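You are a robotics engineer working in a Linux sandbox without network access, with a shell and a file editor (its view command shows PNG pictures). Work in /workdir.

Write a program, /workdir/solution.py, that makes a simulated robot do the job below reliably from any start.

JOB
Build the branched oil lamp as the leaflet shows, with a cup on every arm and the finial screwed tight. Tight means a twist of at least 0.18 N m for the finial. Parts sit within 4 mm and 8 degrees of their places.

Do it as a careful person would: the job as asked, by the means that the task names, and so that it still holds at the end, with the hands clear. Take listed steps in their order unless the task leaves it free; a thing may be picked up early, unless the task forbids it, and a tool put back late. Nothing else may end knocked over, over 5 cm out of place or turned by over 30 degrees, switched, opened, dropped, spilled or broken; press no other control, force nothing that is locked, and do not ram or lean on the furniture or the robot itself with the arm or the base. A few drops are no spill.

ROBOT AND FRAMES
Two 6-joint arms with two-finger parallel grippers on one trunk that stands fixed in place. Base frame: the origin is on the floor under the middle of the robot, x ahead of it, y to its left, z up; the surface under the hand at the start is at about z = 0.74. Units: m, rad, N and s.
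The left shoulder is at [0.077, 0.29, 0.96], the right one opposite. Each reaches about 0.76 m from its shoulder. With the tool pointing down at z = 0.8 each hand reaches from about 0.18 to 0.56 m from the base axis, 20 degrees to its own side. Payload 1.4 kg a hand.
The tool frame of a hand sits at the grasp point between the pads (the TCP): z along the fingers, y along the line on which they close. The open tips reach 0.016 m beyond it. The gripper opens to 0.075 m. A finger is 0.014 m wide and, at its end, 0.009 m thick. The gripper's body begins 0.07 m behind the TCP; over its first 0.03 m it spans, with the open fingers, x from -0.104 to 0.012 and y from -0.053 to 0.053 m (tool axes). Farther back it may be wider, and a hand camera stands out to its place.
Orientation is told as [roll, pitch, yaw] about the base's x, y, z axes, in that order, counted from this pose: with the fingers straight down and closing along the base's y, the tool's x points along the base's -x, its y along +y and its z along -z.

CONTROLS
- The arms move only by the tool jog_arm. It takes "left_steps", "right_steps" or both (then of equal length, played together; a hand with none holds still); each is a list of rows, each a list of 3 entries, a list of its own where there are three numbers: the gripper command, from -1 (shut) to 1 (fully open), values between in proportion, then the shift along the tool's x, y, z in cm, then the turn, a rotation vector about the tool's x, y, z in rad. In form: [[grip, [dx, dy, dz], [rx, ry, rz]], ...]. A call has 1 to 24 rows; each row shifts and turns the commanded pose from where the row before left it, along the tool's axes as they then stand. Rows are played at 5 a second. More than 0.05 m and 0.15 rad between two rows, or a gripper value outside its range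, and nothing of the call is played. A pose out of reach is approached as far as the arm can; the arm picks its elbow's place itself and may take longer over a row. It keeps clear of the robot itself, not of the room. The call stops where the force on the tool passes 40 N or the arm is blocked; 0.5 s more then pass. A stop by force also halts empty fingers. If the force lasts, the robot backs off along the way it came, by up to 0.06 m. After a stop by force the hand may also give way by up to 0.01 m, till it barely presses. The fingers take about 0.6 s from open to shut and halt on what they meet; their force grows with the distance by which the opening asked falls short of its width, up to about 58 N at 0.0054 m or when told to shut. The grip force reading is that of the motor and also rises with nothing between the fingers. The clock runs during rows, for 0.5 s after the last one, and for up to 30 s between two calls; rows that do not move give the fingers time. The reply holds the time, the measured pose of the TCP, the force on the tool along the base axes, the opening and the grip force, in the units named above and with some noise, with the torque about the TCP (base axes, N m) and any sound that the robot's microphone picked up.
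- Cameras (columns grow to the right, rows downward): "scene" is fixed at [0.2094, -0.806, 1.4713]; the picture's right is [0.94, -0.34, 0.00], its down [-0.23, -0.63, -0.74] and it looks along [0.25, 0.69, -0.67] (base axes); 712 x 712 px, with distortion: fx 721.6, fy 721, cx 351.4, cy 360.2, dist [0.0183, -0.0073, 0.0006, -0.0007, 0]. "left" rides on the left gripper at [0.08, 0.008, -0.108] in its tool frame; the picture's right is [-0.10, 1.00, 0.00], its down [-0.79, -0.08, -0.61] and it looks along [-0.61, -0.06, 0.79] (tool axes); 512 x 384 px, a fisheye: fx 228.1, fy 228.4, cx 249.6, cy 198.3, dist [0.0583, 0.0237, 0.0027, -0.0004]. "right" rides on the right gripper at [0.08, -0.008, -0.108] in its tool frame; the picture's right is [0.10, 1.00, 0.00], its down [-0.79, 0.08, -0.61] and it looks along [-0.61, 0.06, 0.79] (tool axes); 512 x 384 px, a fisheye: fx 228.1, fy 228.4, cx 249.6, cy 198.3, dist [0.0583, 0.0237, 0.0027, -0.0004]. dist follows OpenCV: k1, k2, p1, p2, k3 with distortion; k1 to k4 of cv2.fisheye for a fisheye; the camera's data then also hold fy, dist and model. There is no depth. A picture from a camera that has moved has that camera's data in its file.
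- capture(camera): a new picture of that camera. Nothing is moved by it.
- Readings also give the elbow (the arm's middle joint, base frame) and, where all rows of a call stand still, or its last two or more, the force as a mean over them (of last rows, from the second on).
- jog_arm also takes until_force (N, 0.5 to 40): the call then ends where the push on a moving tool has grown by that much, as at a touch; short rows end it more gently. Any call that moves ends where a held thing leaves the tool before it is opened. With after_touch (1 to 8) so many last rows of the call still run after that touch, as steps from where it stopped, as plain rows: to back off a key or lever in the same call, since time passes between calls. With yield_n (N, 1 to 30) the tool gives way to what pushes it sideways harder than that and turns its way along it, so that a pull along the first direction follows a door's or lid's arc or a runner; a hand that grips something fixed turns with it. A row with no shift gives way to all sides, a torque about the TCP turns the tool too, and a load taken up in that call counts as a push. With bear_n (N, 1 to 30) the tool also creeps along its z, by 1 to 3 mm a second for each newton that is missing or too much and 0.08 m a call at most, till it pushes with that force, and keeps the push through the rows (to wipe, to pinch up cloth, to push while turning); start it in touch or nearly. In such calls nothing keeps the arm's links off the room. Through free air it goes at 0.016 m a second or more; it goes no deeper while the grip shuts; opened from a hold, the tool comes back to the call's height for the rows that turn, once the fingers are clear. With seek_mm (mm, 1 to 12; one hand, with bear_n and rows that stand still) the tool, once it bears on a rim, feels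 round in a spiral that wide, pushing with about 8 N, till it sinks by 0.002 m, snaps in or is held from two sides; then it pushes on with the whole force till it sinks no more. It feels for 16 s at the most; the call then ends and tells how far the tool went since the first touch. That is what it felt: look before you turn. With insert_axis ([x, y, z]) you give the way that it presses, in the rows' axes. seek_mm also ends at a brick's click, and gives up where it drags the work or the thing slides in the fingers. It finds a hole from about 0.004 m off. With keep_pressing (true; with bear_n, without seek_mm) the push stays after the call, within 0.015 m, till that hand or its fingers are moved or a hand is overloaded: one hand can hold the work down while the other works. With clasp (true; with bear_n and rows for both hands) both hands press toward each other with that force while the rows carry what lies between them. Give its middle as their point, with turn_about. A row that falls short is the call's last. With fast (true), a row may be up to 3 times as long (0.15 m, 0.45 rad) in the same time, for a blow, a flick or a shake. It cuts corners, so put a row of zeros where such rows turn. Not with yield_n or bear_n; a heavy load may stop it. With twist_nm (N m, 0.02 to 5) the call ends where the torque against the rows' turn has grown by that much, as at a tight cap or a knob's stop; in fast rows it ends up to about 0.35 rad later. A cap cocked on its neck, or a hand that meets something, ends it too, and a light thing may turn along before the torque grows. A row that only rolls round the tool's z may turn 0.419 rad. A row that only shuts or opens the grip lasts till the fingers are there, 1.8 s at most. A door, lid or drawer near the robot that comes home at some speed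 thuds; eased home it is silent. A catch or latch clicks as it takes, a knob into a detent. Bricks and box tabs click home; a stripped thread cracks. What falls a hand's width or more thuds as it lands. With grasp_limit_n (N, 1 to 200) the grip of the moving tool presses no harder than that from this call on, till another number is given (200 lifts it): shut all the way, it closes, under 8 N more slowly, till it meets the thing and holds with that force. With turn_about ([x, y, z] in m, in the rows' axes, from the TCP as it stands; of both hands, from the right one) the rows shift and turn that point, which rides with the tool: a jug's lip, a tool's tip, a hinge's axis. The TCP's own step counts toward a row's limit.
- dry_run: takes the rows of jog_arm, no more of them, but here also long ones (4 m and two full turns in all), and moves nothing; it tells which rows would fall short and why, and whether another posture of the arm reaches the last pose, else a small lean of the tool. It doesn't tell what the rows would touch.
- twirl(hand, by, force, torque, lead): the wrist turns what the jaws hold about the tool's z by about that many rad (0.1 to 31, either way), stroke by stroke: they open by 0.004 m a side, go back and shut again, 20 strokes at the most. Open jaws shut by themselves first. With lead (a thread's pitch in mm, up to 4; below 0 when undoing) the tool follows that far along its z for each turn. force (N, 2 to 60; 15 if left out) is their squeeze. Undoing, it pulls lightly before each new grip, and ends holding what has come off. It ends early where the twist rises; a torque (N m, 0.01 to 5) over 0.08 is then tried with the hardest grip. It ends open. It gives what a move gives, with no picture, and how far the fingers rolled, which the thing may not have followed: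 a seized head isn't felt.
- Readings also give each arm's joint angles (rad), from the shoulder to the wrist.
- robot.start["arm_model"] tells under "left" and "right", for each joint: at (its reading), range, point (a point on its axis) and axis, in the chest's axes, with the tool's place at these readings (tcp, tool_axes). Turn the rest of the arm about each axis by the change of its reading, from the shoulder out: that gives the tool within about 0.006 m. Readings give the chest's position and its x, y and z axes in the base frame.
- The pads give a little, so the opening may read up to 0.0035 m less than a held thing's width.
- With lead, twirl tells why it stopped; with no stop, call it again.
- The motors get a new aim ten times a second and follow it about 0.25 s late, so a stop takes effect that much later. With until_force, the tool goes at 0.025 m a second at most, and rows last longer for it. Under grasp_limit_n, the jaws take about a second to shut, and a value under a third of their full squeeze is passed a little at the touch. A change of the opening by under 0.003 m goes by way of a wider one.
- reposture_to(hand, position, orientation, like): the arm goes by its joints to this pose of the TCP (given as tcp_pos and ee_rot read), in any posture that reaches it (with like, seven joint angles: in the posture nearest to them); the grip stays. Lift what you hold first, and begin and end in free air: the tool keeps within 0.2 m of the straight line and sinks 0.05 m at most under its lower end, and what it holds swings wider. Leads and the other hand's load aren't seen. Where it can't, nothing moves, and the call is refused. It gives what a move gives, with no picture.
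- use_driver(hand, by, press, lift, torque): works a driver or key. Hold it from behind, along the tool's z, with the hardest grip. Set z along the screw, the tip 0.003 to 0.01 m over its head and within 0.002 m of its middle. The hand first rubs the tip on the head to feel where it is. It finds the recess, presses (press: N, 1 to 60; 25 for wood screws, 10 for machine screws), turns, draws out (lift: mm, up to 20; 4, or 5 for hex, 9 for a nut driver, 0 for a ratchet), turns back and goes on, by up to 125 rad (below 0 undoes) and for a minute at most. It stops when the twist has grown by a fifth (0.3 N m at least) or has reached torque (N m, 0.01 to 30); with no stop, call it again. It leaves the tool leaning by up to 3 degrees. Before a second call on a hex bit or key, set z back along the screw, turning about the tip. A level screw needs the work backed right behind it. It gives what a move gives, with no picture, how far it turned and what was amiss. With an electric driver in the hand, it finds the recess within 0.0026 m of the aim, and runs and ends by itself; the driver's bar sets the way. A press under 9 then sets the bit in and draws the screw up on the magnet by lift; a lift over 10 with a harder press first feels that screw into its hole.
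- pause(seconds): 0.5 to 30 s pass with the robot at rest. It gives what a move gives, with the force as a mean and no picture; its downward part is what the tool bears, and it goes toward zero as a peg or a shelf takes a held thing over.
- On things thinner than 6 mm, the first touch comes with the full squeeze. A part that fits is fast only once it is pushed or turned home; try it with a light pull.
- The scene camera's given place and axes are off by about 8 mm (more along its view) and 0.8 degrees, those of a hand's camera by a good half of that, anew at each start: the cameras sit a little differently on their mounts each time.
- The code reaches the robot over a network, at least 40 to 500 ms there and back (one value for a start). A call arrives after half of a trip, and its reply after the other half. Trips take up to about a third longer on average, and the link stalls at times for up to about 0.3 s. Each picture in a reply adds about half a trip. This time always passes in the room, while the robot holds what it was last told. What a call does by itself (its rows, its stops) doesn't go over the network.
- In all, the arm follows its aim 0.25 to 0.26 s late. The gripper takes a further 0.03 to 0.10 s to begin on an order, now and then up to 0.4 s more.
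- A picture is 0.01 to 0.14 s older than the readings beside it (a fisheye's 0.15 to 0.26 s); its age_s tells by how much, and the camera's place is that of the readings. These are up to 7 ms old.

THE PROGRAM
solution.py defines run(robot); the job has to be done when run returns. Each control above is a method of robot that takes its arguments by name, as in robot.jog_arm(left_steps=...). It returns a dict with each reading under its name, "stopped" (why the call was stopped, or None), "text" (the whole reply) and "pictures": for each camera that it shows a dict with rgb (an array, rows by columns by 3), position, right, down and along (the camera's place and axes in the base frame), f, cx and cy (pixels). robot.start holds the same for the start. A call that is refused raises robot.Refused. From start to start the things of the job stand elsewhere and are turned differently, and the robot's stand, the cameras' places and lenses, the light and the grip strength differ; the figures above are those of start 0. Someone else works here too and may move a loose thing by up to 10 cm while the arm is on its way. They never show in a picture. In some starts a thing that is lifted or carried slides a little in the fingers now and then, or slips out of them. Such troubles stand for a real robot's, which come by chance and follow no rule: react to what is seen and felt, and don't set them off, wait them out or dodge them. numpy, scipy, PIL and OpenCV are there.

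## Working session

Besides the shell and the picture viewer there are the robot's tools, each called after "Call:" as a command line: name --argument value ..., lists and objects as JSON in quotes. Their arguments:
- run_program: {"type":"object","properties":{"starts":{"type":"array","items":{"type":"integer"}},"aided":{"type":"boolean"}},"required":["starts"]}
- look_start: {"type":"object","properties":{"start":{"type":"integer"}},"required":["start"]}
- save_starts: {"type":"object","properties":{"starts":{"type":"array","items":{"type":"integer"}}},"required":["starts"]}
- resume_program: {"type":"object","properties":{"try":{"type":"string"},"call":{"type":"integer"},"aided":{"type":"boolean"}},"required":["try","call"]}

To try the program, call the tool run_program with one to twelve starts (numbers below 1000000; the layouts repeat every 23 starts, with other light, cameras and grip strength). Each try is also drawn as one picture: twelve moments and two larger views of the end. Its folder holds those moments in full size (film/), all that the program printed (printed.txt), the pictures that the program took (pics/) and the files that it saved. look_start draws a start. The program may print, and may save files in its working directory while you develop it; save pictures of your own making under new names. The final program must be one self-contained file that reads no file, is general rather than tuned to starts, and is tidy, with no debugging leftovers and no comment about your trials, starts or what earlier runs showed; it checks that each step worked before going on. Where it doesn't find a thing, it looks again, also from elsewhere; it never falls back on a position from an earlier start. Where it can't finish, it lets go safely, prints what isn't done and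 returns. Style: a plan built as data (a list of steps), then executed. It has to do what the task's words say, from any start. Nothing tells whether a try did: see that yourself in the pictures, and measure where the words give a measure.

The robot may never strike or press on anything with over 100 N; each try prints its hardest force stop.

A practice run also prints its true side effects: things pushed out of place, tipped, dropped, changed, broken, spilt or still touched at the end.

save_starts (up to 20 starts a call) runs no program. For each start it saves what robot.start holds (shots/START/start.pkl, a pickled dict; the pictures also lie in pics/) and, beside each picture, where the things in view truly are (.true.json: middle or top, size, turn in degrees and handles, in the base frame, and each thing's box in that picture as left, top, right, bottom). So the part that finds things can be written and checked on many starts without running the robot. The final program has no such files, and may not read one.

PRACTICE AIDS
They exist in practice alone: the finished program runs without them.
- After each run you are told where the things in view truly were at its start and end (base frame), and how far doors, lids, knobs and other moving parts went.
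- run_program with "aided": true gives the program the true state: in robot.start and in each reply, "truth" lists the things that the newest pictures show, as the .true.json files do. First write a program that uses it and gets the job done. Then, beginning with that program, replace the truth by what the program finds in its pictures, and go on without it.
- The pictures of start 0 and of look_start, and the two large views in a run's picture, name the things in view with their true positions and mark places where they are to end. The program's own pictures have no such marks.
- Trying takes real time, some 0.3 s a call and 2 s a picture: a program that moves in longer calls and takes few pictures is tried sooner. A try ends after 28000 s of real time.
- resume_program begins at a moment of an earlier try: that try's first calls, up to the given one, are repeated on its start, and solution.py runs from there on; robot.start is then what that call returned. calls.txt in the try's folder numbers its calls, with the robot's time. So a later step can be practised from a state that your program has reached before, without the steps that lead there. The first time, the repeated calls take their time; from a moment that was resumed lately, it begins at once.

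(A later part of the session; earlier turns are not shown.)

```bash
cd /workdir; cat src/head.py src/hand.py
```

```text
from contextlib import contextmanager
from functools import cached_property

import numpy as np
import cv2
from numpy.lib.stride_tricks import sliding_window_view
from scipy import fft, ndimage, sparse
from scipy.optimize import least_squares
from scipy.sparse.csgraph import dijkstra
from scipy.sparse.linalg import spsolve
from scipy.spatial import ConvexHull, cKDTree
from scipy.spatial.transform import Rotation


# ---------------------------------------------------------------- moving a hand

class Trouble(Exception):
    """A step did not work out."""


class Slip(Trouble):
    """A part has slipped out of the fingers."""

    def __init__(self, thing):
        super().__init__(f'the {thing.kind} slipped out of the fingers')
        self.thing = thing


class Hand:
    """One arm with its gripper and camera: its readings, its command, and its ways of moving."""
    OPEN = 0.075
    LEVER = np.array([0.4, 0.45, 0.35, 0.28, 0.2, 0.12])      # how far the hand moves for a turn of each joint
    FRICTION = np.radians([0.14, 0.45, -0.35, 0.32, 0.14, -0.17])     # how far each joint may stick off its aim
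    STIFFNESS = np.array([80, 80, 80, 10, 10, 10])                    # N m per rad
    SHAKE = np.r_[np.linspace(2, 0.4, 14) * (-1) ** np.arange(14), 0]     # a dying shake brings the joints to their aims

    def __init__(self, robot, side):
        self.robot, self.side, self.linkage = robot, side, Linkage(side)
        self.offset, self.opening, self.guests, self.hold, self.other = np.eye(4), self.OPEN, [], None, None
        self.lens, self.view, self.rng = Lens(robot.start['pictures'][side]), None, np.random.default_rng(0)
        self.sure, self.reply, self.contact, self.bias = True, robot.start, np.zeros(3), np.zeros(6)
        self.note(robot.start)
        self.command = self.reading

    def note(self, reply):
        turn = Rotation.from_euler('xyz', reply[self.side + '_ee_rot']).as_matrix()
        self.reading = pose(turn @ DOWN, reply[self.side + '_tcp_pos'])
        self.q, self.width = inverse(self.side, self.reading)[0], reply[self.side + '_width']
        self.force = np.array(reply.get(self.side + '_mean force', reply[self.side + '_contact_force']), float)

    def call(self, control, **arguments):
        self.reply = getattr(self.robot, control)(**arguments)
        self.note(self.reply)
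        self.other.note(self.reply)

    @property
    def tool(self):
        """Where the tool truly is."""
        return self.offset @ self.linkage.tool(self.q)

    def joints(self, tool):
        return self.linkage.joints(inv(self.offset) @ tool)

    def rough_joints(self, tool):
        """Joint angles without the small bends, and their room: quick for many poses."""
        q, room = inverse(self.side, inv(self.linkage.base(self.linkage.numbers)) @ tool)
        q = q - self.linkage.numbers[:6]
        return q, np.minimum(room, np.minimum(q - Q_LOW, Q_HIGH - q).min(-1))

    def solids(self, q=None, width=None, seen=False):
        """The solids of the gripper, and then those of the limbs."""
        frames = [self.offset @ f for f in self.linkage.frames(self.q if q is None else q)]
        return (gripper(self.side, frames[5], self.width if width is None else width, seen)
                + [(shape, frames[k]) for k, shape in LIMBS])

    @property
    def place(self):
        """Where the camera truly is."""
        return self.tool @ self.linkage.mount

    @property
    def chain(self):
        return [(self.view, False)]

    def trust(self, view):
        """Corrects the hand's place by that of its newest picture."""
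        self.offset = view.at @ inv(self.linkage.tool(view.q) @ self.linkage.mount)

    @property
    def load(self):
        return self.guests[0] if self.guests else None

    @property
    def weight(self):
        return sum(WEIGHTS[thing.kind] for load in self.guests for thing in load.family)

    @property
    def grasp(self):
        """The tool's pose on what it holds."""
        return inv(self.linkage.mount @ self.load.at)

    def bulk(self, q=None, width=None):
        """The solids of the arm and of what it holds."""
        solids, back = self.solids(q, width), inv(self.tool)
        return solids + [(thing.shape, solids[0][1] @ back @ thing.place) for load in self.guests for thing in load.family]

    def room(self, obstacles, q, enough=Obstacles.AMPLE, least=-0.004):
        return obstacles.room(self.bulk(q), enough, least)

    def play(self, aims, rest=0, **options):
        """Plays commanded poses as rows; tells why they were cut short, if they were."""
        aims = list(aims) + [aims[-1] if len(aims) else self.command] * rest
        grip = float(np.clip(2 * self.opening / self.OPEN - 1, -1, 1))
        for first in range(0, len(aims), 24):
            batch = [self.command] + aims[first:first + 24]
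            moves = [untwist(inv(a) @ b) for a, b in zip(batch, batch[1:])]
            rows = [[grip, (100 * m[:3]).tolist(), m[3:].tolist()] for m in moves]
            self.call('jog_arm', **{self.side + '_steps': rows}, **options)
            stop = self.reply['stopped'] or ('out of reach' in self.reply['text'] and 'out of reach')
            self.command = self.reading if stop else batch[-1]
            if stop and self.load and 'left the tool' in stop:
                raise Slip(self.load)
            if stop:
                return stop
        return None

    def braced(self, q):
        """What to ask of the soft joints, so that they come to these angles under the load and the contact that is meant."""
        rates = (forward(self.side, q + 1e-6 * np.eye(6)) - forward(self.side, q))[:, :3, 3] / 1e-6
        q = q + self.bias - rates @ (self.contact - self.weight * EZ) / self.STIFFNESS
        return np.clip(q, Q_LOW + (0.01, 0.01, 0.35, 0.01, 0.01, 0.01), Q_HIGH - 0.01)

    def aims(self, corners):
        """Commanded poses along straight lines between joint angles, in steps that a row allows."""
        aims, last, corners = [], self.command, [self.braced(q) for q in corners]
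        for a, b in zip([inverse(self.side, self.command)[0]] + list(corners), corners):
            n = 1
            while True:
                leg = forward(self.side, a + np.linspace(0, 1, n + 1)[1:, None] * (b - a))
                worst = max(max(d / 0.04, t / 0.14) for d, t in map(gap, [last] + list(leg), leg))
                if worst <= 1:
                    break
                n = max(n + 1, int(n * worst))
            aims, last = aims + list(leg), leg[-1]
        return aims

    def route(self, goal, obstacles, margin=0.012):
        """Joint angles, one after the other, that lead freely to the goal; None if there are none."""
        rng, ends = self.rng, np.array([self.q, goal])
        tools, slack = forward(self.side, ends), np.minimum(self.room(obstacles, ends) - 0.002, margin)
        away = [moved(T, d) for T in tools for d in (0.05 * EZ, 0.12 * EZ, 0.2 * EZ, -0.07 * T[:3, 2])]
        lifted, reach = inverse(self.side, np.array(away))
        drawn = ends[rng.integers(0, 2, 90)] + rng.normal(0, 0.3, (90, 6)) * (1, 0.6, 0.6, 1, 1, 1) - (0, 0.2, 0.2, 0, 0, 0)
        nodes = np.clip(np.vstack([lifted[reach > -0.4], drawn]), Q_LOW + 0.15, Q_HIGH - 0.15)
        nodes[:, 2] = np.maximum(nodes[:, 2], 0.6)
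        nodes = np.vstack([ends, nodes])
        cost = np.linalg.norm((nodes[:, None] - nodes) * self.LEVER, axis=-1) + 0.03
        checked = set()
        for attempt in range(150):
            if attempt == 1:
                cramped = 2 + np.nonzero(self.room(obstacles, nodes[2:], margin) < margin)[0]
                cost[cramped], cost[:, cramped] = 0, 0
            before, path = dijkstra(cost, indices=0, return_predecessors=True)[1], [1]
            while path[0] > 0:
                path.insert(0, before[path[0]])
            if path[0] < 0:
                return None
            for a, b in zip(path, path[1:]):
                if (a, b) not in checked:
                    s = steps(cost[a, b], 0.012)
                    q = nodes[a] + s[:, None] * (nodes[b] - nodes[a])
                    need = (slack + 0.2 * np.linalg.norm((q[:, None] - ends) * self.LEVER, axis=-1) - 0.003).min(1)
                    if (self.room(obstacles, q, margin) < np.minimum(need, margin)).any():
                        cost[a, b] = cost[b, a] = 0
                        break
                    checked.add((a, b))
            else:
                return nodes[path[1:]]
        return None

    def follow(self, tools, shake=False, **options):
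        """Leads the tool along true poses, making up for the joints' friction."""
        path, room = self.joints(np.array(tools))
        if room.min() < -0.25:
            return 'out of reach'
        corners, way = [], np.zeros(6)
        for last, q in zip([self.q] + list(path), path):
            way = np.clip(way + (q - last) / 0.002, -1, 1)
            corners.append(q + np.abs(self.FRICTION) * way)
        if shake:
            corners[-1:] = path[-1] + np.outer(self.SHAKE, self.FRICTION)
        return self.play(self.aims(corners), 1, **options)

    def glide(self, tool, pace=0.015, **options):
        """Moves the tool straight to a true pose."""
        start = self.tool
        distance, angle = gap(start, tool)
        n = max(pieces(distance, pace), pieces(angle, 0.1))
        return self.follow([between(start, tool, s) for s in np.arange(1, n + 1) / n], **options)

    def settle(self, tool, within=0.0012):
        """Glides through free air to a pose, and corrects till the readings agree."""
        before, bias = 0.025, self.bias
        for _ in range(3):
            stop = self.glide(tool, shake=True)
            distance, angle = gap(self.tool, tool)
            if stop or distance > max(0.0035, 0.6 * before):
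                self.bias = bias
                raise Trouble(f'the {self.side} hand was held up')
            self.bias, before = self.bias + (0.5 if distance < 0.002 else 0.9) * (self.joints(tool)[0] - self.q), distance
            if distance < within and angle < 10 * within:
                break

    def travel(self, goal, obstacles, shake=False):
        """Goes through free air to these joint angles; tells whether it got there."""
        self.offset, self.bias = np.eye(4), np.zeros(6)
        for _ in range(3):
            route = self.route(goal, obstacles)
            if route is None:
                return False
            way = np.sign(goal - np.vstack([self.q, route])[-2])
            end = goal + np.outer(self.SHAKE, self.FRICTION) if shake else [goal + 0.8 * way * np.abs(self.FRICTION)]
            if not self.play(self.aims([q for q in route for _ in range(2)] + list(end)), 1):
                return True
        return False

    def grip(self, opening, **options):
        self.opening = min(opening, self.OPEN)
        return self.play([], 2, **options)
```

```bash
cd /workdir; cat src/parts.py src/eyes.py src/grasp.py
```

```text
# ---------------------------------------------------------------- the parts (mm; each stands on its origin)

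SOCKET = 21.0


def arm_bends(reach):
    return np.array([(0, 6.7), (0.326 * reach, 17.3), (0.62 * reach, 7), (reach - 5.5, 7), (reach - 1.6, 8.6),
                     (reach, 12.5), (reach, 21.5)])


def lamp_arm(reach):
    """An arm; its origin is where the block sits on the hub, and x points to the cup."""
    bends, shape = arm_bends(reach), box(7, 7, (-15.7, 0)) + box(11.2, 11.2, (0, 15.1))
    for a, b in zip(bends, bends[1:]):
        shape += tube(a, b, 3.45)
    seat = turned([(0, 21), (5, 21), (9.4, 22.7), (9.4, 24.5), (2.8, 24.5), (2.8, 32), (0, 32)])
    return (shape + seat.placed(shift(x=reach / 1000))).tidied()


def hub(lobes):
    turns = [pose(spin(2, 2 * np.pi * k / lobes)) for k in range(lobes)]
    lobe = [(26.2, -11.1), (28.2, -10.3), (29.1, -8.2), (29.1, 8.2), (28.2, 10.3), (26.2, 11.1), (11.1, 11.1)]
    corners = np.vstack([lobe[:7 if lobes == 4 else 6] @ T[:2, :2].T for T in turns])
    body = sum((box(58, 22, (0, 18)).placed(T) for T in turns[:lobes // 2]), Shape()).tidied()
    holes = sum((square_hole(SOCKET, 7.7, 18).placed(T) for T in turns), square_hole(0, 8.9, 18))
    return Shape(body.solids, body.skin, prism_edges(corners, 0, 17.7)) + holes


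def rod(side=8.0, taper=195.6, neck=201.8, top=217.6):
    square = np.array([(-1, -1), (1, -1), (1, 1), (-1, 1)]) / 2
    cone = np.vstack([np.c_[square * side, [taper] * 4], np.c_[square * 5.8, [neck] * 4]]) / 1000
    thread = turned([(0, neck), (3.7, neck), (3.7, top - 1.2), (2.7, top), (0, top)])
    return (box(side, side, (23, taper)) + convex(cone) + thread).tidied()


SHAPES = {
    'foot': turned([(0, 0), (73, 0), (73, 7.5), (45, 15), (14, 24), (0, 24)], 0.006),
    'rod': rod(),
    'dish': turned([(0, 0), (47, 0), (58, 6.5), (61.5, 11), (60, 11), (47, 3), (12, 3), (12, 22), (6, 22), (6, 18)], 0.005),
    'short baluster': turned([(0, 0), (12, 0), (12.4, 3.3), (16.7, 9), (17.9, 15), (17, 20), (11.9, 27), (12.3, 30),
                              (6.1, 30), (6.1, 26)]),
    'tall baluster': turned([(0, 0), (12.4, 0), (12.4, 2.7), (9.4, 9), (9.2, 17.5), (13.2, 26), (13.4, 33.3), (9.4, 41.8),
                             (9.2, 51.3), (12.2, 56.4), (12.5, 60), (6.1, 60), (6.1, 56)]),
    'cross hub': hub(4),
    'straight hub': hub(2),
    'long arm': lamp_arm(85),
    'short arm': lamp_arm(48.6),
    'cup': turned([(0, 0), (9.5, 0), (9.2, 1.8), (7.2, 4.5), (7.6, 8.9), (15.4, 12.3), (19.4, 18.2), (20.5, 26.5),
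                   (19.6, 27.8), (18, 22), (8, 13), (0, 12)]),
    'bowl': turned([(0, 0), (12.3, 0), (12.3, 2.3), (9.3, 8), (9.7, 15.7), (22.1, 23), (25.8, 28.1), (26.6, 36.8),
                    (25.4, 36.8), (20, 26), (9.5, 24), (9.5, 36.6), (6.2, 36.6), (6.2, 33)]),
    'finial': turned([(0, 0), (13.4, 0), (13.8, 11.8), (8.7, 16.4), (8.3, 18.1), (11.1, 24.2), (7.6, 33.4), (1.3, 45), (0, 45)]),
}
WEIGHTS = {'foot': 18, 'rod': 1, 'dish': 3, 'short baluster': 1.6, 'tall baluster': 1.4, 'cross hub': 2.6, 'straight hub': 1.6,
           'long arm': 0.65, 'short arm': 0.5, 'cup': 0.65, 'bowl': 1.3, 'finial': 1.2}                      # N
COUNTS = {kind: {'long arm': 4, 'short arm': 2, 'cup': 6}.get(kind, 1) for kind in SHAPES if kind != 'rod'}


# ---------------------------------------------------------------- looking

SURVEY = np.radians([[52, -3, 99, 60, 109, 72], [-3, 8, 101, 50, 109, 82], [-20, 10, 95, 56, 103, 105],
                     [28, 9, 88, 57, 85, -11], [24, 7, 92, 51, 69, -79], [10, -9, 112, 37, 60, -103],
                     [-18, 1, 110, 47, 61, -103], [-26, 10, 115, 36, 101, -106], [-53, -3, 116, 64, 73, -59],
                     [-46, 7, 112, 37, 67, -87], [-28, -5, 112, 53, 59, -44], [-36, 8, 119, 29, 71, -28]])
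PARKED = np.radians([-50, -10, 100, 65, 90, 0])


class Eyes:
    """Takes pictures with the hands' cameras and tells where they were taken from."""

    def __init__(self, robot, hands):
        self.robot, self.hands, self.map = robot, hands, None

    def capture(self, hand):
        picture = self.robot.capture(camera=hand.side)['pictures'][hand.side]
        view = View(picture, hand.lens, hand.place, hand.side)
        view.q, hand.view = hand.q, view
        own = hand.solids(seen=True)
        covered = np.zeros(view.hidden.shape, np.uint8)
        for shape, at in own[:2] + own[4:] + hand.other.solids(seen=True):
            X = apply(inv(view.at) @ at, shape.skin)
            X = X[X[:, 2] > 0.15 * np.linalg.norm(X, axis=1)]
            if len(X) > 2:
                cv2.fillConvexPoly(covered, cv2.convexHull(view.lens.project(X).round().astype(np.int32)), 1)
        view.hidden = cv2.dilate(covered, np.ones((7, 7), np.uint8)) > 0
        return view

    def chart(self, views):
        """Makes the table's map from first pictures, and learns from them how the arms truly stand."""
        placed = [max(views[:4], key=lambda v: v.table().sum())]
        self.map = TableMap(placed)
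        for lap in range(4):
            before = len(placed)
            for view in views + views:
                if view not in placed and self.map.locate(view, wide=True):
                    self.map.add(view)
                    placed.append(view)
            if len(placed) < 4 or (lap > 1 and len(placed) == before):
                break
            self.map.adjust(placed)
            for hand in self.hands:
                hand.linkage.sightings = [v for v in placed if v.side == hand.side]
            calibrate([hand.linkage for hand in self.hands if hand.linkage.sightings])
            placed = [v for hand in self.hands for v in hand.linkage.believable()]
            self.map = TableMap(placed)
            for hand in self.hands:
                for view in views:
                    if view.side == hand.side and view not in placed:
                        view.at = hand.linkage.tool(view.q) @ hand.linkage.mount
        if any(len(hand.linkage.sightings) < 5 for hand in self.hands):
            raise Trouble('the pictures of the table do not fit together')
        for view in placed:
            view.information = spread(0.4, 0.08)
        for hand in self.hands:
            hand.linkage.sightings = []
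        return placed

    def look(self, hand):
        """A new picture; where the table tells its place, the hand's place is corrected too."""
        view = self.glance(hand)
        if self.map.locate(view):
            hand.trust(view)
        return view

    def glance(self, hand):
        """A new picture from where the joints' readings put the camera."""
        view = self.capture(hand)
        view.information = spread(2, 0.4)
        return view

    def viewpoint(self, hand, target, obstacles, blockers, distance, liking, radius=0.03):
        """Joint angles from which the hand's camera sees the target freely, from a direction that is liked."""
        rng, n = hand.rng, 20000
        q = rng.uniform(Q_LOW + 0.15, Q_HIGH - 0.15, (n, 6))
        q[:, :3], q[:, 3] = (0, 0, 1.5), rng.uniform(-1.0, 2.1, n)
        heading = np.arctan2(*(target - shoulder(hand.side))[1::-1])
        q[:, 0] = -SIGN[hand.side] * heading + rng.uniform(-0.7, 0.7, n)
        cameras, span = forward(hand.side, q) @ hand.linkage.mount, distance * (1 + 1.1 * rng.random(n) ** 1.5)
        rim, pixels = np.minimum(radius / span * 228, 70), rng.uniform((-230, -190), (230, 20), (n, 2))
        framed = (np.linalg.norm(pixels, axis=1) < 255 - rim) & (np.abs(pixels[:, 1] + 85) < 105 - rim)
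        framed &= (pixels[:, 1] < -35 - rim) | (np.abs(pixels[:, 0]) > 85 + rim)
        toward = -np.einsum('nij,nj->ni', cameras[:, :3, :3], hand.lens.rays(pixels + (253, 195)))
        cameras[:, :3, 3] = target + span[:, None] * toward
        q, reach = hand.linkage.joints(cameras @ inv(hand.linkage.mount))
        cost = np.log(span / distance) - liking(toward) + 0.5 * np.linalg.norm((q - hand.q) * hand.LEVER, axis=1)
        order = np.nonzero(framed & (reach > 0.12) & (cameras[:, 2, 3] > TABLE + 0.035))[0]
        probes = target + np.vstack([np.zeros(3), 0.25 * radius * np.eye(3), -0.25 * radius * np.eye(3)[:2]])
        for batch in np.array_split(order[np.argsort(cost[order])], 1 + len(order) // 100):
            for k in batch[hand.room(obstacles, q[batch], 0.015, 0.014) > 0.014]:
                if not any(shape.hides(apply(inv(at), probes), apply(inv(at), cameras[k, :3, 3])).any() for shape, at in blockers):
                    yield q[k]


# ---------------------------------------------------------------- ways to hold the parts

def pinch(centre, axis, width, about=None, firm=True):
    """A line (mm) along which the fingers can close on a part, and an axis about which that line may be turned.

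    A firm pinch holds the part well enough to mount it."""
    return np.array(centre) / 1000, unit(axis), width / 1000, about, firm


def arm_pinches(reach):
    pinches, bends = [pinch((0, 0, z), EY, 11.2) for z in (9, 10, 11, 12)], np.insert(arm_bends(reach), 1, 0, 1)
    for a, b in zip(bends[:3], bends[1:]):
        for s in (0.35, 0.5, 0.65):
            pinches.append(pinch(a + s * (b - a), EY, 6.9, unit(b - a), False))
    ends = [((reach - 2, 0, 17.8), EZ, 28.3), ((0, 0, -0.3), EZ, 30.8), ((0, 0, -11), EX, 7), ((reach, 0, 25), EX, 18.8),
            ((reach / 2 - 1, 0, 12), EX, reach + 9)]
    return pinches + [pinch(*end, firm=False) for end in ends if end[2] < 65] * 2


PINCHES = {
    'foot': [pinch((0, 0, z), axis, 8) for z in (50, 65, 80, 110, 165, 185) for axis in (EX, EY)],
    'dish': [pinch((0, 0, 16), EY, 24, EZ)],
    'short baluster': [pinch((0, 0, 15), EY, 35.8, EZ), pinch((0, 0, 15), EZ, 30, firm=False)],
    'tall baluster': [pinch((0, 0, 30), EY, 26.8, EZ), pinch((0, 0, 58), EY, 24.8, EZ), pinch((0, 0, 30), EZ, 60, firm=False)],
    'cross hub': [pinch((0, 0, 10), axis, 58.2) for axis in (EX, EY)] * 2
    + [pinch(21 * side, EZ, 18, firm=False) for side in (EX, EY, -EX, -EY)],
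    'straight hub': [pinch((0, 0, 10), EY, 22.2), pinch((0, 0, 10), EX, 58.2)] * 2
    + [pinch((x, 0, 9), EY, 22.2, firm=False) for x in (-19, 19)],
    'long arm': arm_pinches(85),
    'short arm': arm_pinches(48.6),
    'cup': [pinch((0, 0, 24), EY, 40.6, EZ)] * 3 + [pinch((0, 0, 1), EY, 19, EZ, False)],
    'bowl': [pinch((0, 0, 33), EY, 53, EZ)] * 3 + [pinch((0, 0, 2), EY, 24.6, EZ, False)],
    'finial': [pinch((0, 0, 7), EY, 27.4, EZ)] * 3 + [pinch((0, 0, 24.2), EY, 22.2, EZ, False)],
}


class Grasps:
    """A stack of tool poses on a part, in the part's axes.

    Each has the part's width there, how wide the fingers come, how far beyond the TCP they pinch, a cost, whether it is
    firm, and the pose in which the fingers come: a lying arm may be met askew, for they turn it as they close."""

    def __init__(self, tools, width, opening, depth, cost, firm, start=None):
        self.tools, self.width, self.opening, self.depth, self.cost, self.firm = tools, width, opening, depth, cost, firm
        self.start = tools if start is None else start

    def __len__(self):
        return len(self.width)

    def __getitem__(self, index):
        return Grasps(*(np.asarray(column)[index] for column in vars(self).values()))

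    def repeated(self, count):
        return self[None][np.zeros(count, int)]

    @property
    def pinch(self):
        """The point of the part between the pads."""
        return self.tools[..., :3, 3] + self.tools[..., :3, 2] * np.asarray(self.depth)[..., None]

    def pivoted(self, angle):
        """The grasps after the tool has turned about the line along which the fingers close."""
        R = self.tools[..., :3, :3] @ spin(1, angle)
        tools = pose(R, self.pinch - R[..., 2] * np.asarray(self.depth)[..., None])
        return Grasps(tools, self.width, self.opening, self.depth, self.cost, self.firm)

    @classmethod
    def drawn(cls, kind, rng, firm, place=None, count=40000):
        """Grasps at random on the firm pinches of a part, or on all; given its place, such as clear the table."""
        pinches, columns = [p for p in PINCHES[kind] if p[4] or not firm], []
        n, up = count // len(pinches), EZ if place is None else place[2, :3]
        for centre, axis, width, about, _ in pinches:
            y = np.outer(rng.choice((-1, 1), 5 * n), axis)
            if about is not None:
                y = Rotation.from_rotvec(np.outer(rng.uniform(0, 2 * np.pi, 5 * n), about)).apply(y)
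            y = y[np.argsort(np.abs(y @ up) + 0.05 * rng.random(5 * n))[:n]]
            z = unit(np.cross(y, rng.normal(size=(n, 3)) + 1.2 * np.cross(y, up)))
            if kind == 'finial' and firm:
                z = np.tile(-EZ, (n, 1))
            x, depth, spare = np.cross(y, z), rng.uniform(-0.004, 0.012, n), rng.choice((0.006, 0.01, 0.016), n)
            aside = np.clip(rng.normal(0.003 * (x @ up), 0.002), -0.004, 0.004) * (not firm)
            skew = rng.uniform(-0.75, 0.75, n) * rng.integers(0, 2, n) * ('arm' in kind and about is not None)
            opening = np.minimum(width + spare + 0.025 * np.abs(skew), Hand.OPEN)
            if place is not None:
                above = apply(place, centre)[2] - TABLE + aside * (x @ up) - 0.007 * np.abs(x @ up)
                above -= (opening / 2 + 0.009) * np.abs(y @ up) + rng.uniform(0.0007, 0.003, n)
                depth = np.maximum(depth, 0.016 - above / np.maximum(-z @ up, 1e-3))
            cost = 5000 * (depth - 0.002) ** 2 + 20000 * aside ** 2 + 0.003 / spare + 2 * np.abs(skew)
            cost += 0.6 * firm * np.arccos(np.clip(-z[:, 2], -1, 1)) ** 2
            tools = pose(np.stack([x, y, z], -1), aside[:, None] * x - depth[:, None] * z)
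            start = pose(Rotation.from_rotvec(np.outer(skew, up)).as_matrix(), centre) @ tools
            columns.append((moved(tools, centre), np.full(n, width), opening, depth, cost, np.full(n, firm), start))
        grasps = cls(*map(np.concatenate, zip(*columns)))
        return grasps[grasps.depth < 0.0135]

    def as_held(self, hand):
        """This grasp, as it has turned out in the hand."""
        return Grasps(hand.grasp, self.width, self.opening, apply(inv(hand.grasp), self.pinch)[2], 0.0, self.firm)


def drawn_back(tool, distance):
    return tool @ shift(z=-distance)
```

```bash
cd /workdir; cat src/bench.py; sed -n 1,110p src/find.py
```

```text
# ---------------------------------------------------------------- what is known of the table

UNSEEN = np.vstack([box((250, 650), (-300, 200), (950, 958), 0.02).skin, box((200, 700), 1600, (810, 815), 0.03).skin,
                    box((0, 400), 1600, (0, 5), 0.03).placed(pose(spin(1, -1.08), (0.64, 0, 0.76))).skin])
ASTRAY = turned([(0, 0), (110, 0), (110, 225), (0, 225)], 0.015).skin       # where a lamp that was moved may have its rod
SPOTS = np.array([(x, y, TABLE) for x in (0.36, 0.6) for y in (-0.45, -0.15, 0.15, 0.45)])


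class Bench:
    """The hands, the things on the table, and what stands in the way."""
    LOW, HIGH = np.array([0.12, -0.8, TABLE - 0.0325]), np.array([0.8, 0.8, TABLE + 0.07])

    def __init__(self, robot):
        self.hands = [Hand(robot, side) for side in SIDES]
        self.hands[0].other, self.hands[1].other = self.hands[::-1]
        self.eyes, self.things, self.rng = Eyes(robot, self.hands), [], np.random.default_rng(0)
        self.fixed, self.lamp, self.yaw_known, self.last_seen = Obstacles((UNSEEN, 0)), None, False, []

    def loose(self, kind=None):
        """The parts that are not on the lamp."""
        return [thing for thing in self.things if thing not in self.lamp.family and kind in (None, thing.kind)]

    def mounted(self, kind):
        return [thing for thing in self.lamp.family if thing.kind == kind]

    def held(self):
        return [hand.load for hand in self.hands if hand.load]

    def missing(self):
        return {kind: count - sum(thing.kind == kind for thing in self.things) for kind, count in COUNTS.items()}

    def solids(self, without=()):
        return [thing.solid for thing in self.things if thing not in without]

    def obstacles(self, without=()):
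        obstacles = self.fixed + Obstacles((skin_of(self.solids(without)), 0), (TRUNK, 0.015))
        if self.lamp and self.lamp not in self.things:
            obstacles += Obstacles((skin_of([thing.solid for thing in self.lamp.family]), 0), (apply(self.lamp.at, ASTRAY), 0))
        return obstacles

    def around(self, hand):
        """All that a hand has to keep clear of."""
        return self.obstacles(hand.guests) + Obstacles((skin_of(hand.other.solids()), 0.015))

    def go(self, hand, tool):
        """Brings a hand to a pose through free air; the other hand makes way if it has to."""
        q = hand.linkage.joints(tool)[0]
        crowded = Obstacles((skin_of(hand.other.solids()), 0), table=False).room(hand.solids(q[None]))[0] < 0.025
        if crowded and not hand.other.load or not hand.travel(q, self.around(hand), True):
            self.park(hand.other)
            if not hand.travel(q, self.around(hand), True):
                raise Trouble(f'the {hand.side} hand finds no way')

    def park(self, hand):
        if np.abs(hand.q - PARKED).max() > 0.1:
            hand.travel(PARKED, self.around(hand))

    def watch(self, hand, target, liking, distance=0.13, radius=0.03, avoid=Obstacles()):
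        """A picture of a point from a direction that is liked; none if the hand finds no place for it."""
        obstacles = self.around(hand) + avoid
        blockers = [(shape, at) for shape, at in self.solids() * (radius < 0.1) + hand.other.solids(seen=True) + self.clutter.rack
                    if shape.depth(apply(inv(at), target)) > 0.012]
        for q, _ in zip(self.eyes.viewpoint(hand, target, obstacles, blockers, distance, liking, radius), range(3)):
            if hand.travel(q, obstacles):
                return [self.eyes.look(hand)]
        return []

    def look_round(self, target, bearings, rise, distance, radius):
        """Pictures of a point by the nearer hand, from several bearings about its own."""
        hand = min(self.hands, key=lambda hand: np.linalg.norm(shoulder(hand.side) - target))
        toward, views = unit((shoulder(hand.side) - target) * (1, 1, 0)), []
        self.park(hand.other)
        for bearing in bearings:
            liked = unit(spin(2, bearing) @ toward + rise * EZ)
            views += self.watch(hand, target, lambda directions: 6 * directions @ liked, distance, radius)
        return views

    def survey(self):
        """Looks all over the table, and finds the parts."""
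        views = []
        for hand in self.hands:
            self.park(hand.other)
            views += [self.eyes.capture(hand) for q in SURVEY if hand.travel(q, self.around(hand))]
        self.park(self.hands[-1])
        views = self.eyes.chart(views)
        self.clutter = Clutter(views)
        self.search(views, self.LOW, self.HIGH)

    def search(self, views, low, high):
        """Finds missing parts in a box of space."""
        for thing in Search(views, self.solids(), self.clutter).run(low, high, self.missing()):
            self.clutter.erase(*thing.solid)
            if thing.kind == 'foot':
                if self.lamp is None:
                    self.lamp = thing
                    Thing('rod', thing.at).put(thing, thing.at, spread(0.2, 0.1))
                self.lamp.at = pose(self.lamp.at[:3, :3], np.r_[thing.at[:2, 3], TABLE])
                self.things, self.yaw_known = self.things + self.lamp.family, bool(self.mounted('cross hub'))
                self.align_lamp()
            else:
                self.things.append(thing)
                self.adopt(thing)
        self.clutter.update()
        self.fixed = Obstacles((self.clutter.points, 0.001))

    def adopt(self, thing):
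        """Counts a part that is found well down the rod as mounted."""
        if self.lamp and thing.kind in HEIGHTS:
            rod = self.lamp.guests[0]
            x, y, z = apply(inv(rod.place), thing.middle)
            if np.hypot(x, y) < 0.008 and z < ROD_TOP - 0.02:
                thing.seat = min((seat for _, seat in free_seats(self, thing.kind)), key=lambda seat: gap(rod.place @ seat, thing.at)[1])
                thing.put(rod, rod.place @ thing.seat, SEATED)

    def find_missing(self):
        """Looks for missing parts where they were last seen, and then all over the table."""
        near = self.last_seen or [SPOTS.mean(0)]
        for spot in self.last_seen + sorted(SPOTS, key=lambda spot: np.linalg.norm(spot - near, axis=1).min()):
            if any(self.missing().values()):
                views = self.look_round(spot, (-1.3, -0.5, 0.0, 0.5, 1.3), 1.2, 0.22, 0.1)
                reach = np.array([0.19, 0.19, 1.0])
                self.search(views, np.maximum(spot - reach, self.LOW), np.minimum(spot + reach, self.HIGH))
                if self.lamp in self.things and np.linalg.norm(self.lamp.at[:3, 3] - spot) < 0.15:
                    self.search(views, self.lamp.at[:3, 3] - (0.15, 0.15, 0), self.lamp.at[:3, 3] + (0.15, 0.15, 0.28))
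        self.last_seen = []

    def lose(self, thing):
        """Gives up the belief of where a thing is. The lamp keeps its parts, to be found again as a whole."""
        self.last_seen.append(np.r_[thing.middle[:2], TABLE])
        self.things = [other for other in self.things if other not in thing.family]
        thing.put(None, thing.place, thing.doubt)

    def align_lamp(self):
        """Looks at the lamp from two sides to learn just where it stands, and how its hubs are turned."""
        foot, family, tries = self.lamp, self.lamp.family, []
        views = self.look_round(apply(foot.at, 0.11 * EZ), (-0.7, 0.7), 0.7, 0.19, 0.1)
        start = [thing.at for thing in family]
        for yaw in np.radians(np.arange(0, 360, 10) if self.mounted('cross hub') else [0]):
            foot.at = start[0] @ pose(spin(2, yaw))
            seen = self.refit(family[:2] + [thing for thing in family if 'hub' in thing.kind or thing.kind in HUBS], views, True)
            tries.append((borne_out(sum(seen.values(), [])), [thing.at for thing in family]))
            for thing, at in zip(family, start):
                thing.at = at
        for thing, at in zip(family, max(tries, key=lambda entry: entry[0])[1]):
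            thing.at = at

    def refit(self, things, views, sweep=False, focus=None):
        """Fits things to new pictures, most of all about a point of focus; gives each thing's sightings."""
        seen = {}
        for thing in things:
            for link, _ in thing.chain:
                link.information = getattr(link, 'doubt', link.information)
            others, near = self.solids([thing]) + self.clutter.rack, None if focus is None else apply(inv(thing.place), focus)
            seen[thing] = [Sighting(view, thing.shape, [(view, True)] + thing.chain,
                                    in_the_way(others, view, thing.middle, thing.shape.radius), thing.kind != 'rod', near)
                           for view in views]
        fit(sum(seen.values(), []), SWEPT if sweep else SWEPT[2:], sweep)
        for hand in self.hands:
            if hand.view in views and np.abs(hand.view.q - hand.q).max() < 0.01:
                hand.trust(hand.view)
        return seen

    def confirm(self, thing, views):
        """Fits a thing to new pictures, from more first guesses if it seems to have shifted; tells whether it is there."""
        start, tries = thing.at, []
        doubt = np.linalg.cholesky(np.linalg.inv(thing.doubt))
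        for attempt in range(36):
            thing.at = start @ twist(doubt @ self.rng.normal(0, 1.8 if attempt > 1 else 0, 6))
            sightings = sightings_of(thing, views, self.solids([thing]) + self.clutter.rack, fixed=True)
            thing.information = thing.doubt
            fit(sightings, SWEPT if attempt % 2 else WIDE, attempt % 2)
            tries.append((borne_out(sightings) + 0.1 * (attempt == 0), thing.at, [s.chain[0][0].at for s in sightings]))
            if max(entry[0] for entry in tries) > (0.75 if attempt < 10 else 0.5):
                break
        share, thing.at, cameras = max(tries, key=lambda entry: entry[0])
        before = [view.at for view in views]
        if share > 0.2:
            for view, at in zip(views, cameras):
                if view is not thing.chain[0][0]:
                    view.at = at
            sightings = self.refit([thing], views)[thing]
            if borne_out(sightings) > 0.4 or likeness(sightings) > 0.35:
                return True
        thing.at = start
        for view, at in zip(views, before):
            view.at = at
        return False

    def brass_at(self, thing, views):
        """From one where the pictures show brass all over a thing's place, to minus one; and at how many points."""
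        points, seen = apply(thing.place, thing.shape.probes[0]), []
        screens = self.clutter.rack + [self.clutter.top] + [other.solid for other in self.things if other.kind == 'rod']
        for view in views:
            shown = view.sample(view.clear, points) > 0.9
            for shape, at in screens:
                shown &= ~shape.hides(apply(inv(at), points), apply(inv(at), view.at[:3, 3]))
            seen.extend(view.sample(widened(view.evidence, 2), points[shown]))
        return sum(seen) / (len(seen) + 5), len(seen)

    def gone(self, view):
        """The things on the table that a picture should show, and does not."""
        near = [thing for thing in self.things if thing.host is None and np.linalg.norm(thing.middle - view.at[:3, 3]) < 0.35]
        return [thing for thing in near for brass, count in [self.brass_at(thing, [view])] if count > 40 and brass < -0.3]


# ---------------------------------------------------------------- finding parts in pictures

STANDING = spread((2, 2, 0.2), (0.1, 0.1, 3))


class Thing(Guess):
    """A part of the lamp. Its pose counts from its host: the part it sits on, a hand's camera, or else the room."""

    def __init__(self, kind, at):
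        super().__init__(at, spread(5, 12))
        self.kind, self.shape, self.likeness = kind, SHAPES[kind], 0.0
        self.host, self.guests, self.seat, self.doubt = None, [], None, spread(2, 3)
        rise = self.middle[2] - self.shape.middle[2] - TABLE
        self.standing = 'arm' not in kind and at[2, 2] > 0.9 and abs(rise) < 0.007
        if self.standing:
            self.at = pose(swing(at[:3, 2], EZ) @ at[:3, :3], self.middle - (self.shape.middle[2] + rise) * EZ)
            self.information, self.doubt = spread((5, 5, 0.3), (0.2, 0.2, 15)), STANDING

    def put(self, host, place, doubt):
        """Gives the thing a new host, and a doubt that each later fit of its pose begins with."""
        if self.host:
            self.host.guests.remove(self)
        self.host, self.at, self.doubt = host, inv(host.place) @ place if host else place, doubt
        if host:
            host.guests.append(self)

    @property
    def place(self):
        return self.host.place @ self.at if self.host else self.at

    @property
    def chain(self):
        return (self.host.chain if self.host else []) + [(self, False)]

    @property
    def family(self):
        return [self] + [thing for guest in self.guests for thing in guest.family]

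    @property
    def middle(self):
        return apply(self.place, self.shape.middle)

    @property
    def solid(self):
        return self.shape, self.place


def lattice(low, high, size):
    return np.stack(np.meshgrid(*(np.arange(a, b, size, dtype=np.float32) for a, b in zip(low, high)), indexing='ij'), -1)


def in_the_way(solids, view, target, radius):
    """Those of the solids that may hide, or be hidden by, a ball about the target."""
    eye = view.at[:3, 3]
    rays = np.array([apply(at, shape.middle) for shape, at in solids] + [target]) - eye
    size = np.arcsin(np.minimum(np.r_[[shape.radius for shape, _ in solids], radius] / np.linalg.norm(rays, axis=1), 1))
    apart = np.arccos(np.clip(unit(rays) @ unit(rays[-1]), -1, 1))
    return [solid for solid, near in zip(solids, apart < size + size[-1]) if near]


def silhouette(view, shape, at):
    """A window of the picture about the shape, and the pixels in it that the shape covers."""
    uv, size = view.pixels(apply(at, shape.skin)), (view.lens.width, view.lens.height)
    (left, top), (right, bottom) = np.clip([uv.min(0) - 6, uv.max(0) + 7], 0, size).astype(int)
    window, back = np.s_[top:bottom, left:right], inv(at) @ view.at
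    rays, covered = view.lens.grid[window], np.zeros((bottom - top, right - left), np.uint8)
    if covered.size:
        cv2.fillConvexPoly(covered, cv2.convexHull((uv - (left, top)).round().astype(np.int32)), 1)
        covered = cv2.dilate(covered, np.ones((3, 3), np.uint8))
        covered[covered > 0] = shape.hides(apply(back, 2 * rays[covered > 0]), back[:3, 3])
    return window, covered


def widened(image, pixels):
    return cv2.dilate(image, cv2.getStructuringElement(cv2.MORPH_ELLIPSE, (2 * pixels + 1,) * 2))


def showing(views, thing, most=7):
    """Those of the views that show a thing best."""
    points = apply(thing.place, thing.shape.probes[0])
    worth = np.array([v.sample(v.clear, points).mean() ** 2 / np.linalg.norm(v.at[:3, 3] - thing.middle) for v in views])
    return [views[k] for k in np.argsort(-worth)[:most] if worth[k] > 1.2]


def sightings_of(thing, views, solids, fixed=False):
    """Sightings whose fit leaves the views where they are; if fixed, also the thing's hosts."""
    chain = [(Guess(thing.host.place, spread(0.3, 0.1)), False), (thing, False)] if fixed and thing.host else thing.chain
    return [Sighting(v, thing.shape, chain[-1:] if v is thing.chain[0][0] else [(Guess(v.at, v.information), True)] + chain,
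                     in_the_way(solids, v, thing.middle, thing.shape.radius), thing.kind != 'rod') for v in views]


def likeness(sightings, taken=None):
    """How well fitted sightings show their shape: new brass inside its outline, none round it, and its edges."""
    inside, around, edges = np.zeros((3, 2))
    for s in sightings:
        if s.count:
            T, lens = s.relative(), s.view.lens
            at, across = lens.project(apply(T, s.shape.edges[s.index[s.rim], 0])), s.across[s.rim]
            size = lens.f[0] / np.linalg.norm(apply(T, s.shape.middle))
            inner, outer = at - max(0.0022 * size, 1.2) * across, at + max(0.003 * size, 3) * across
            weight = s.share[s.rim] * ~s.shape.hides(apply(inv(T), 2 * lens.rays(outer)), inv(T)[:3, 3], 0.001)
            free = [1 - sample(taken[s.view], uv) if taken else 1 for uv in (inner, outer)]
            inside += (weight * free[0]) @ sample(s.view.evidence, inner), (weight * (1 + free[0]) / 2).sum()
            around += (weight * free[1]) @ np.maximum(sample(s.view.evidence, outer), 0), (weight * free[1]).sum()
            edges += s.support * s.share.sum(), s.share.sum()
    inside, around, edges = (total / (weight + 3) for total, weight in (inside, around, edges))
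    return ((1 + inside) / 2 - around) * np.sqrt(edges)
```

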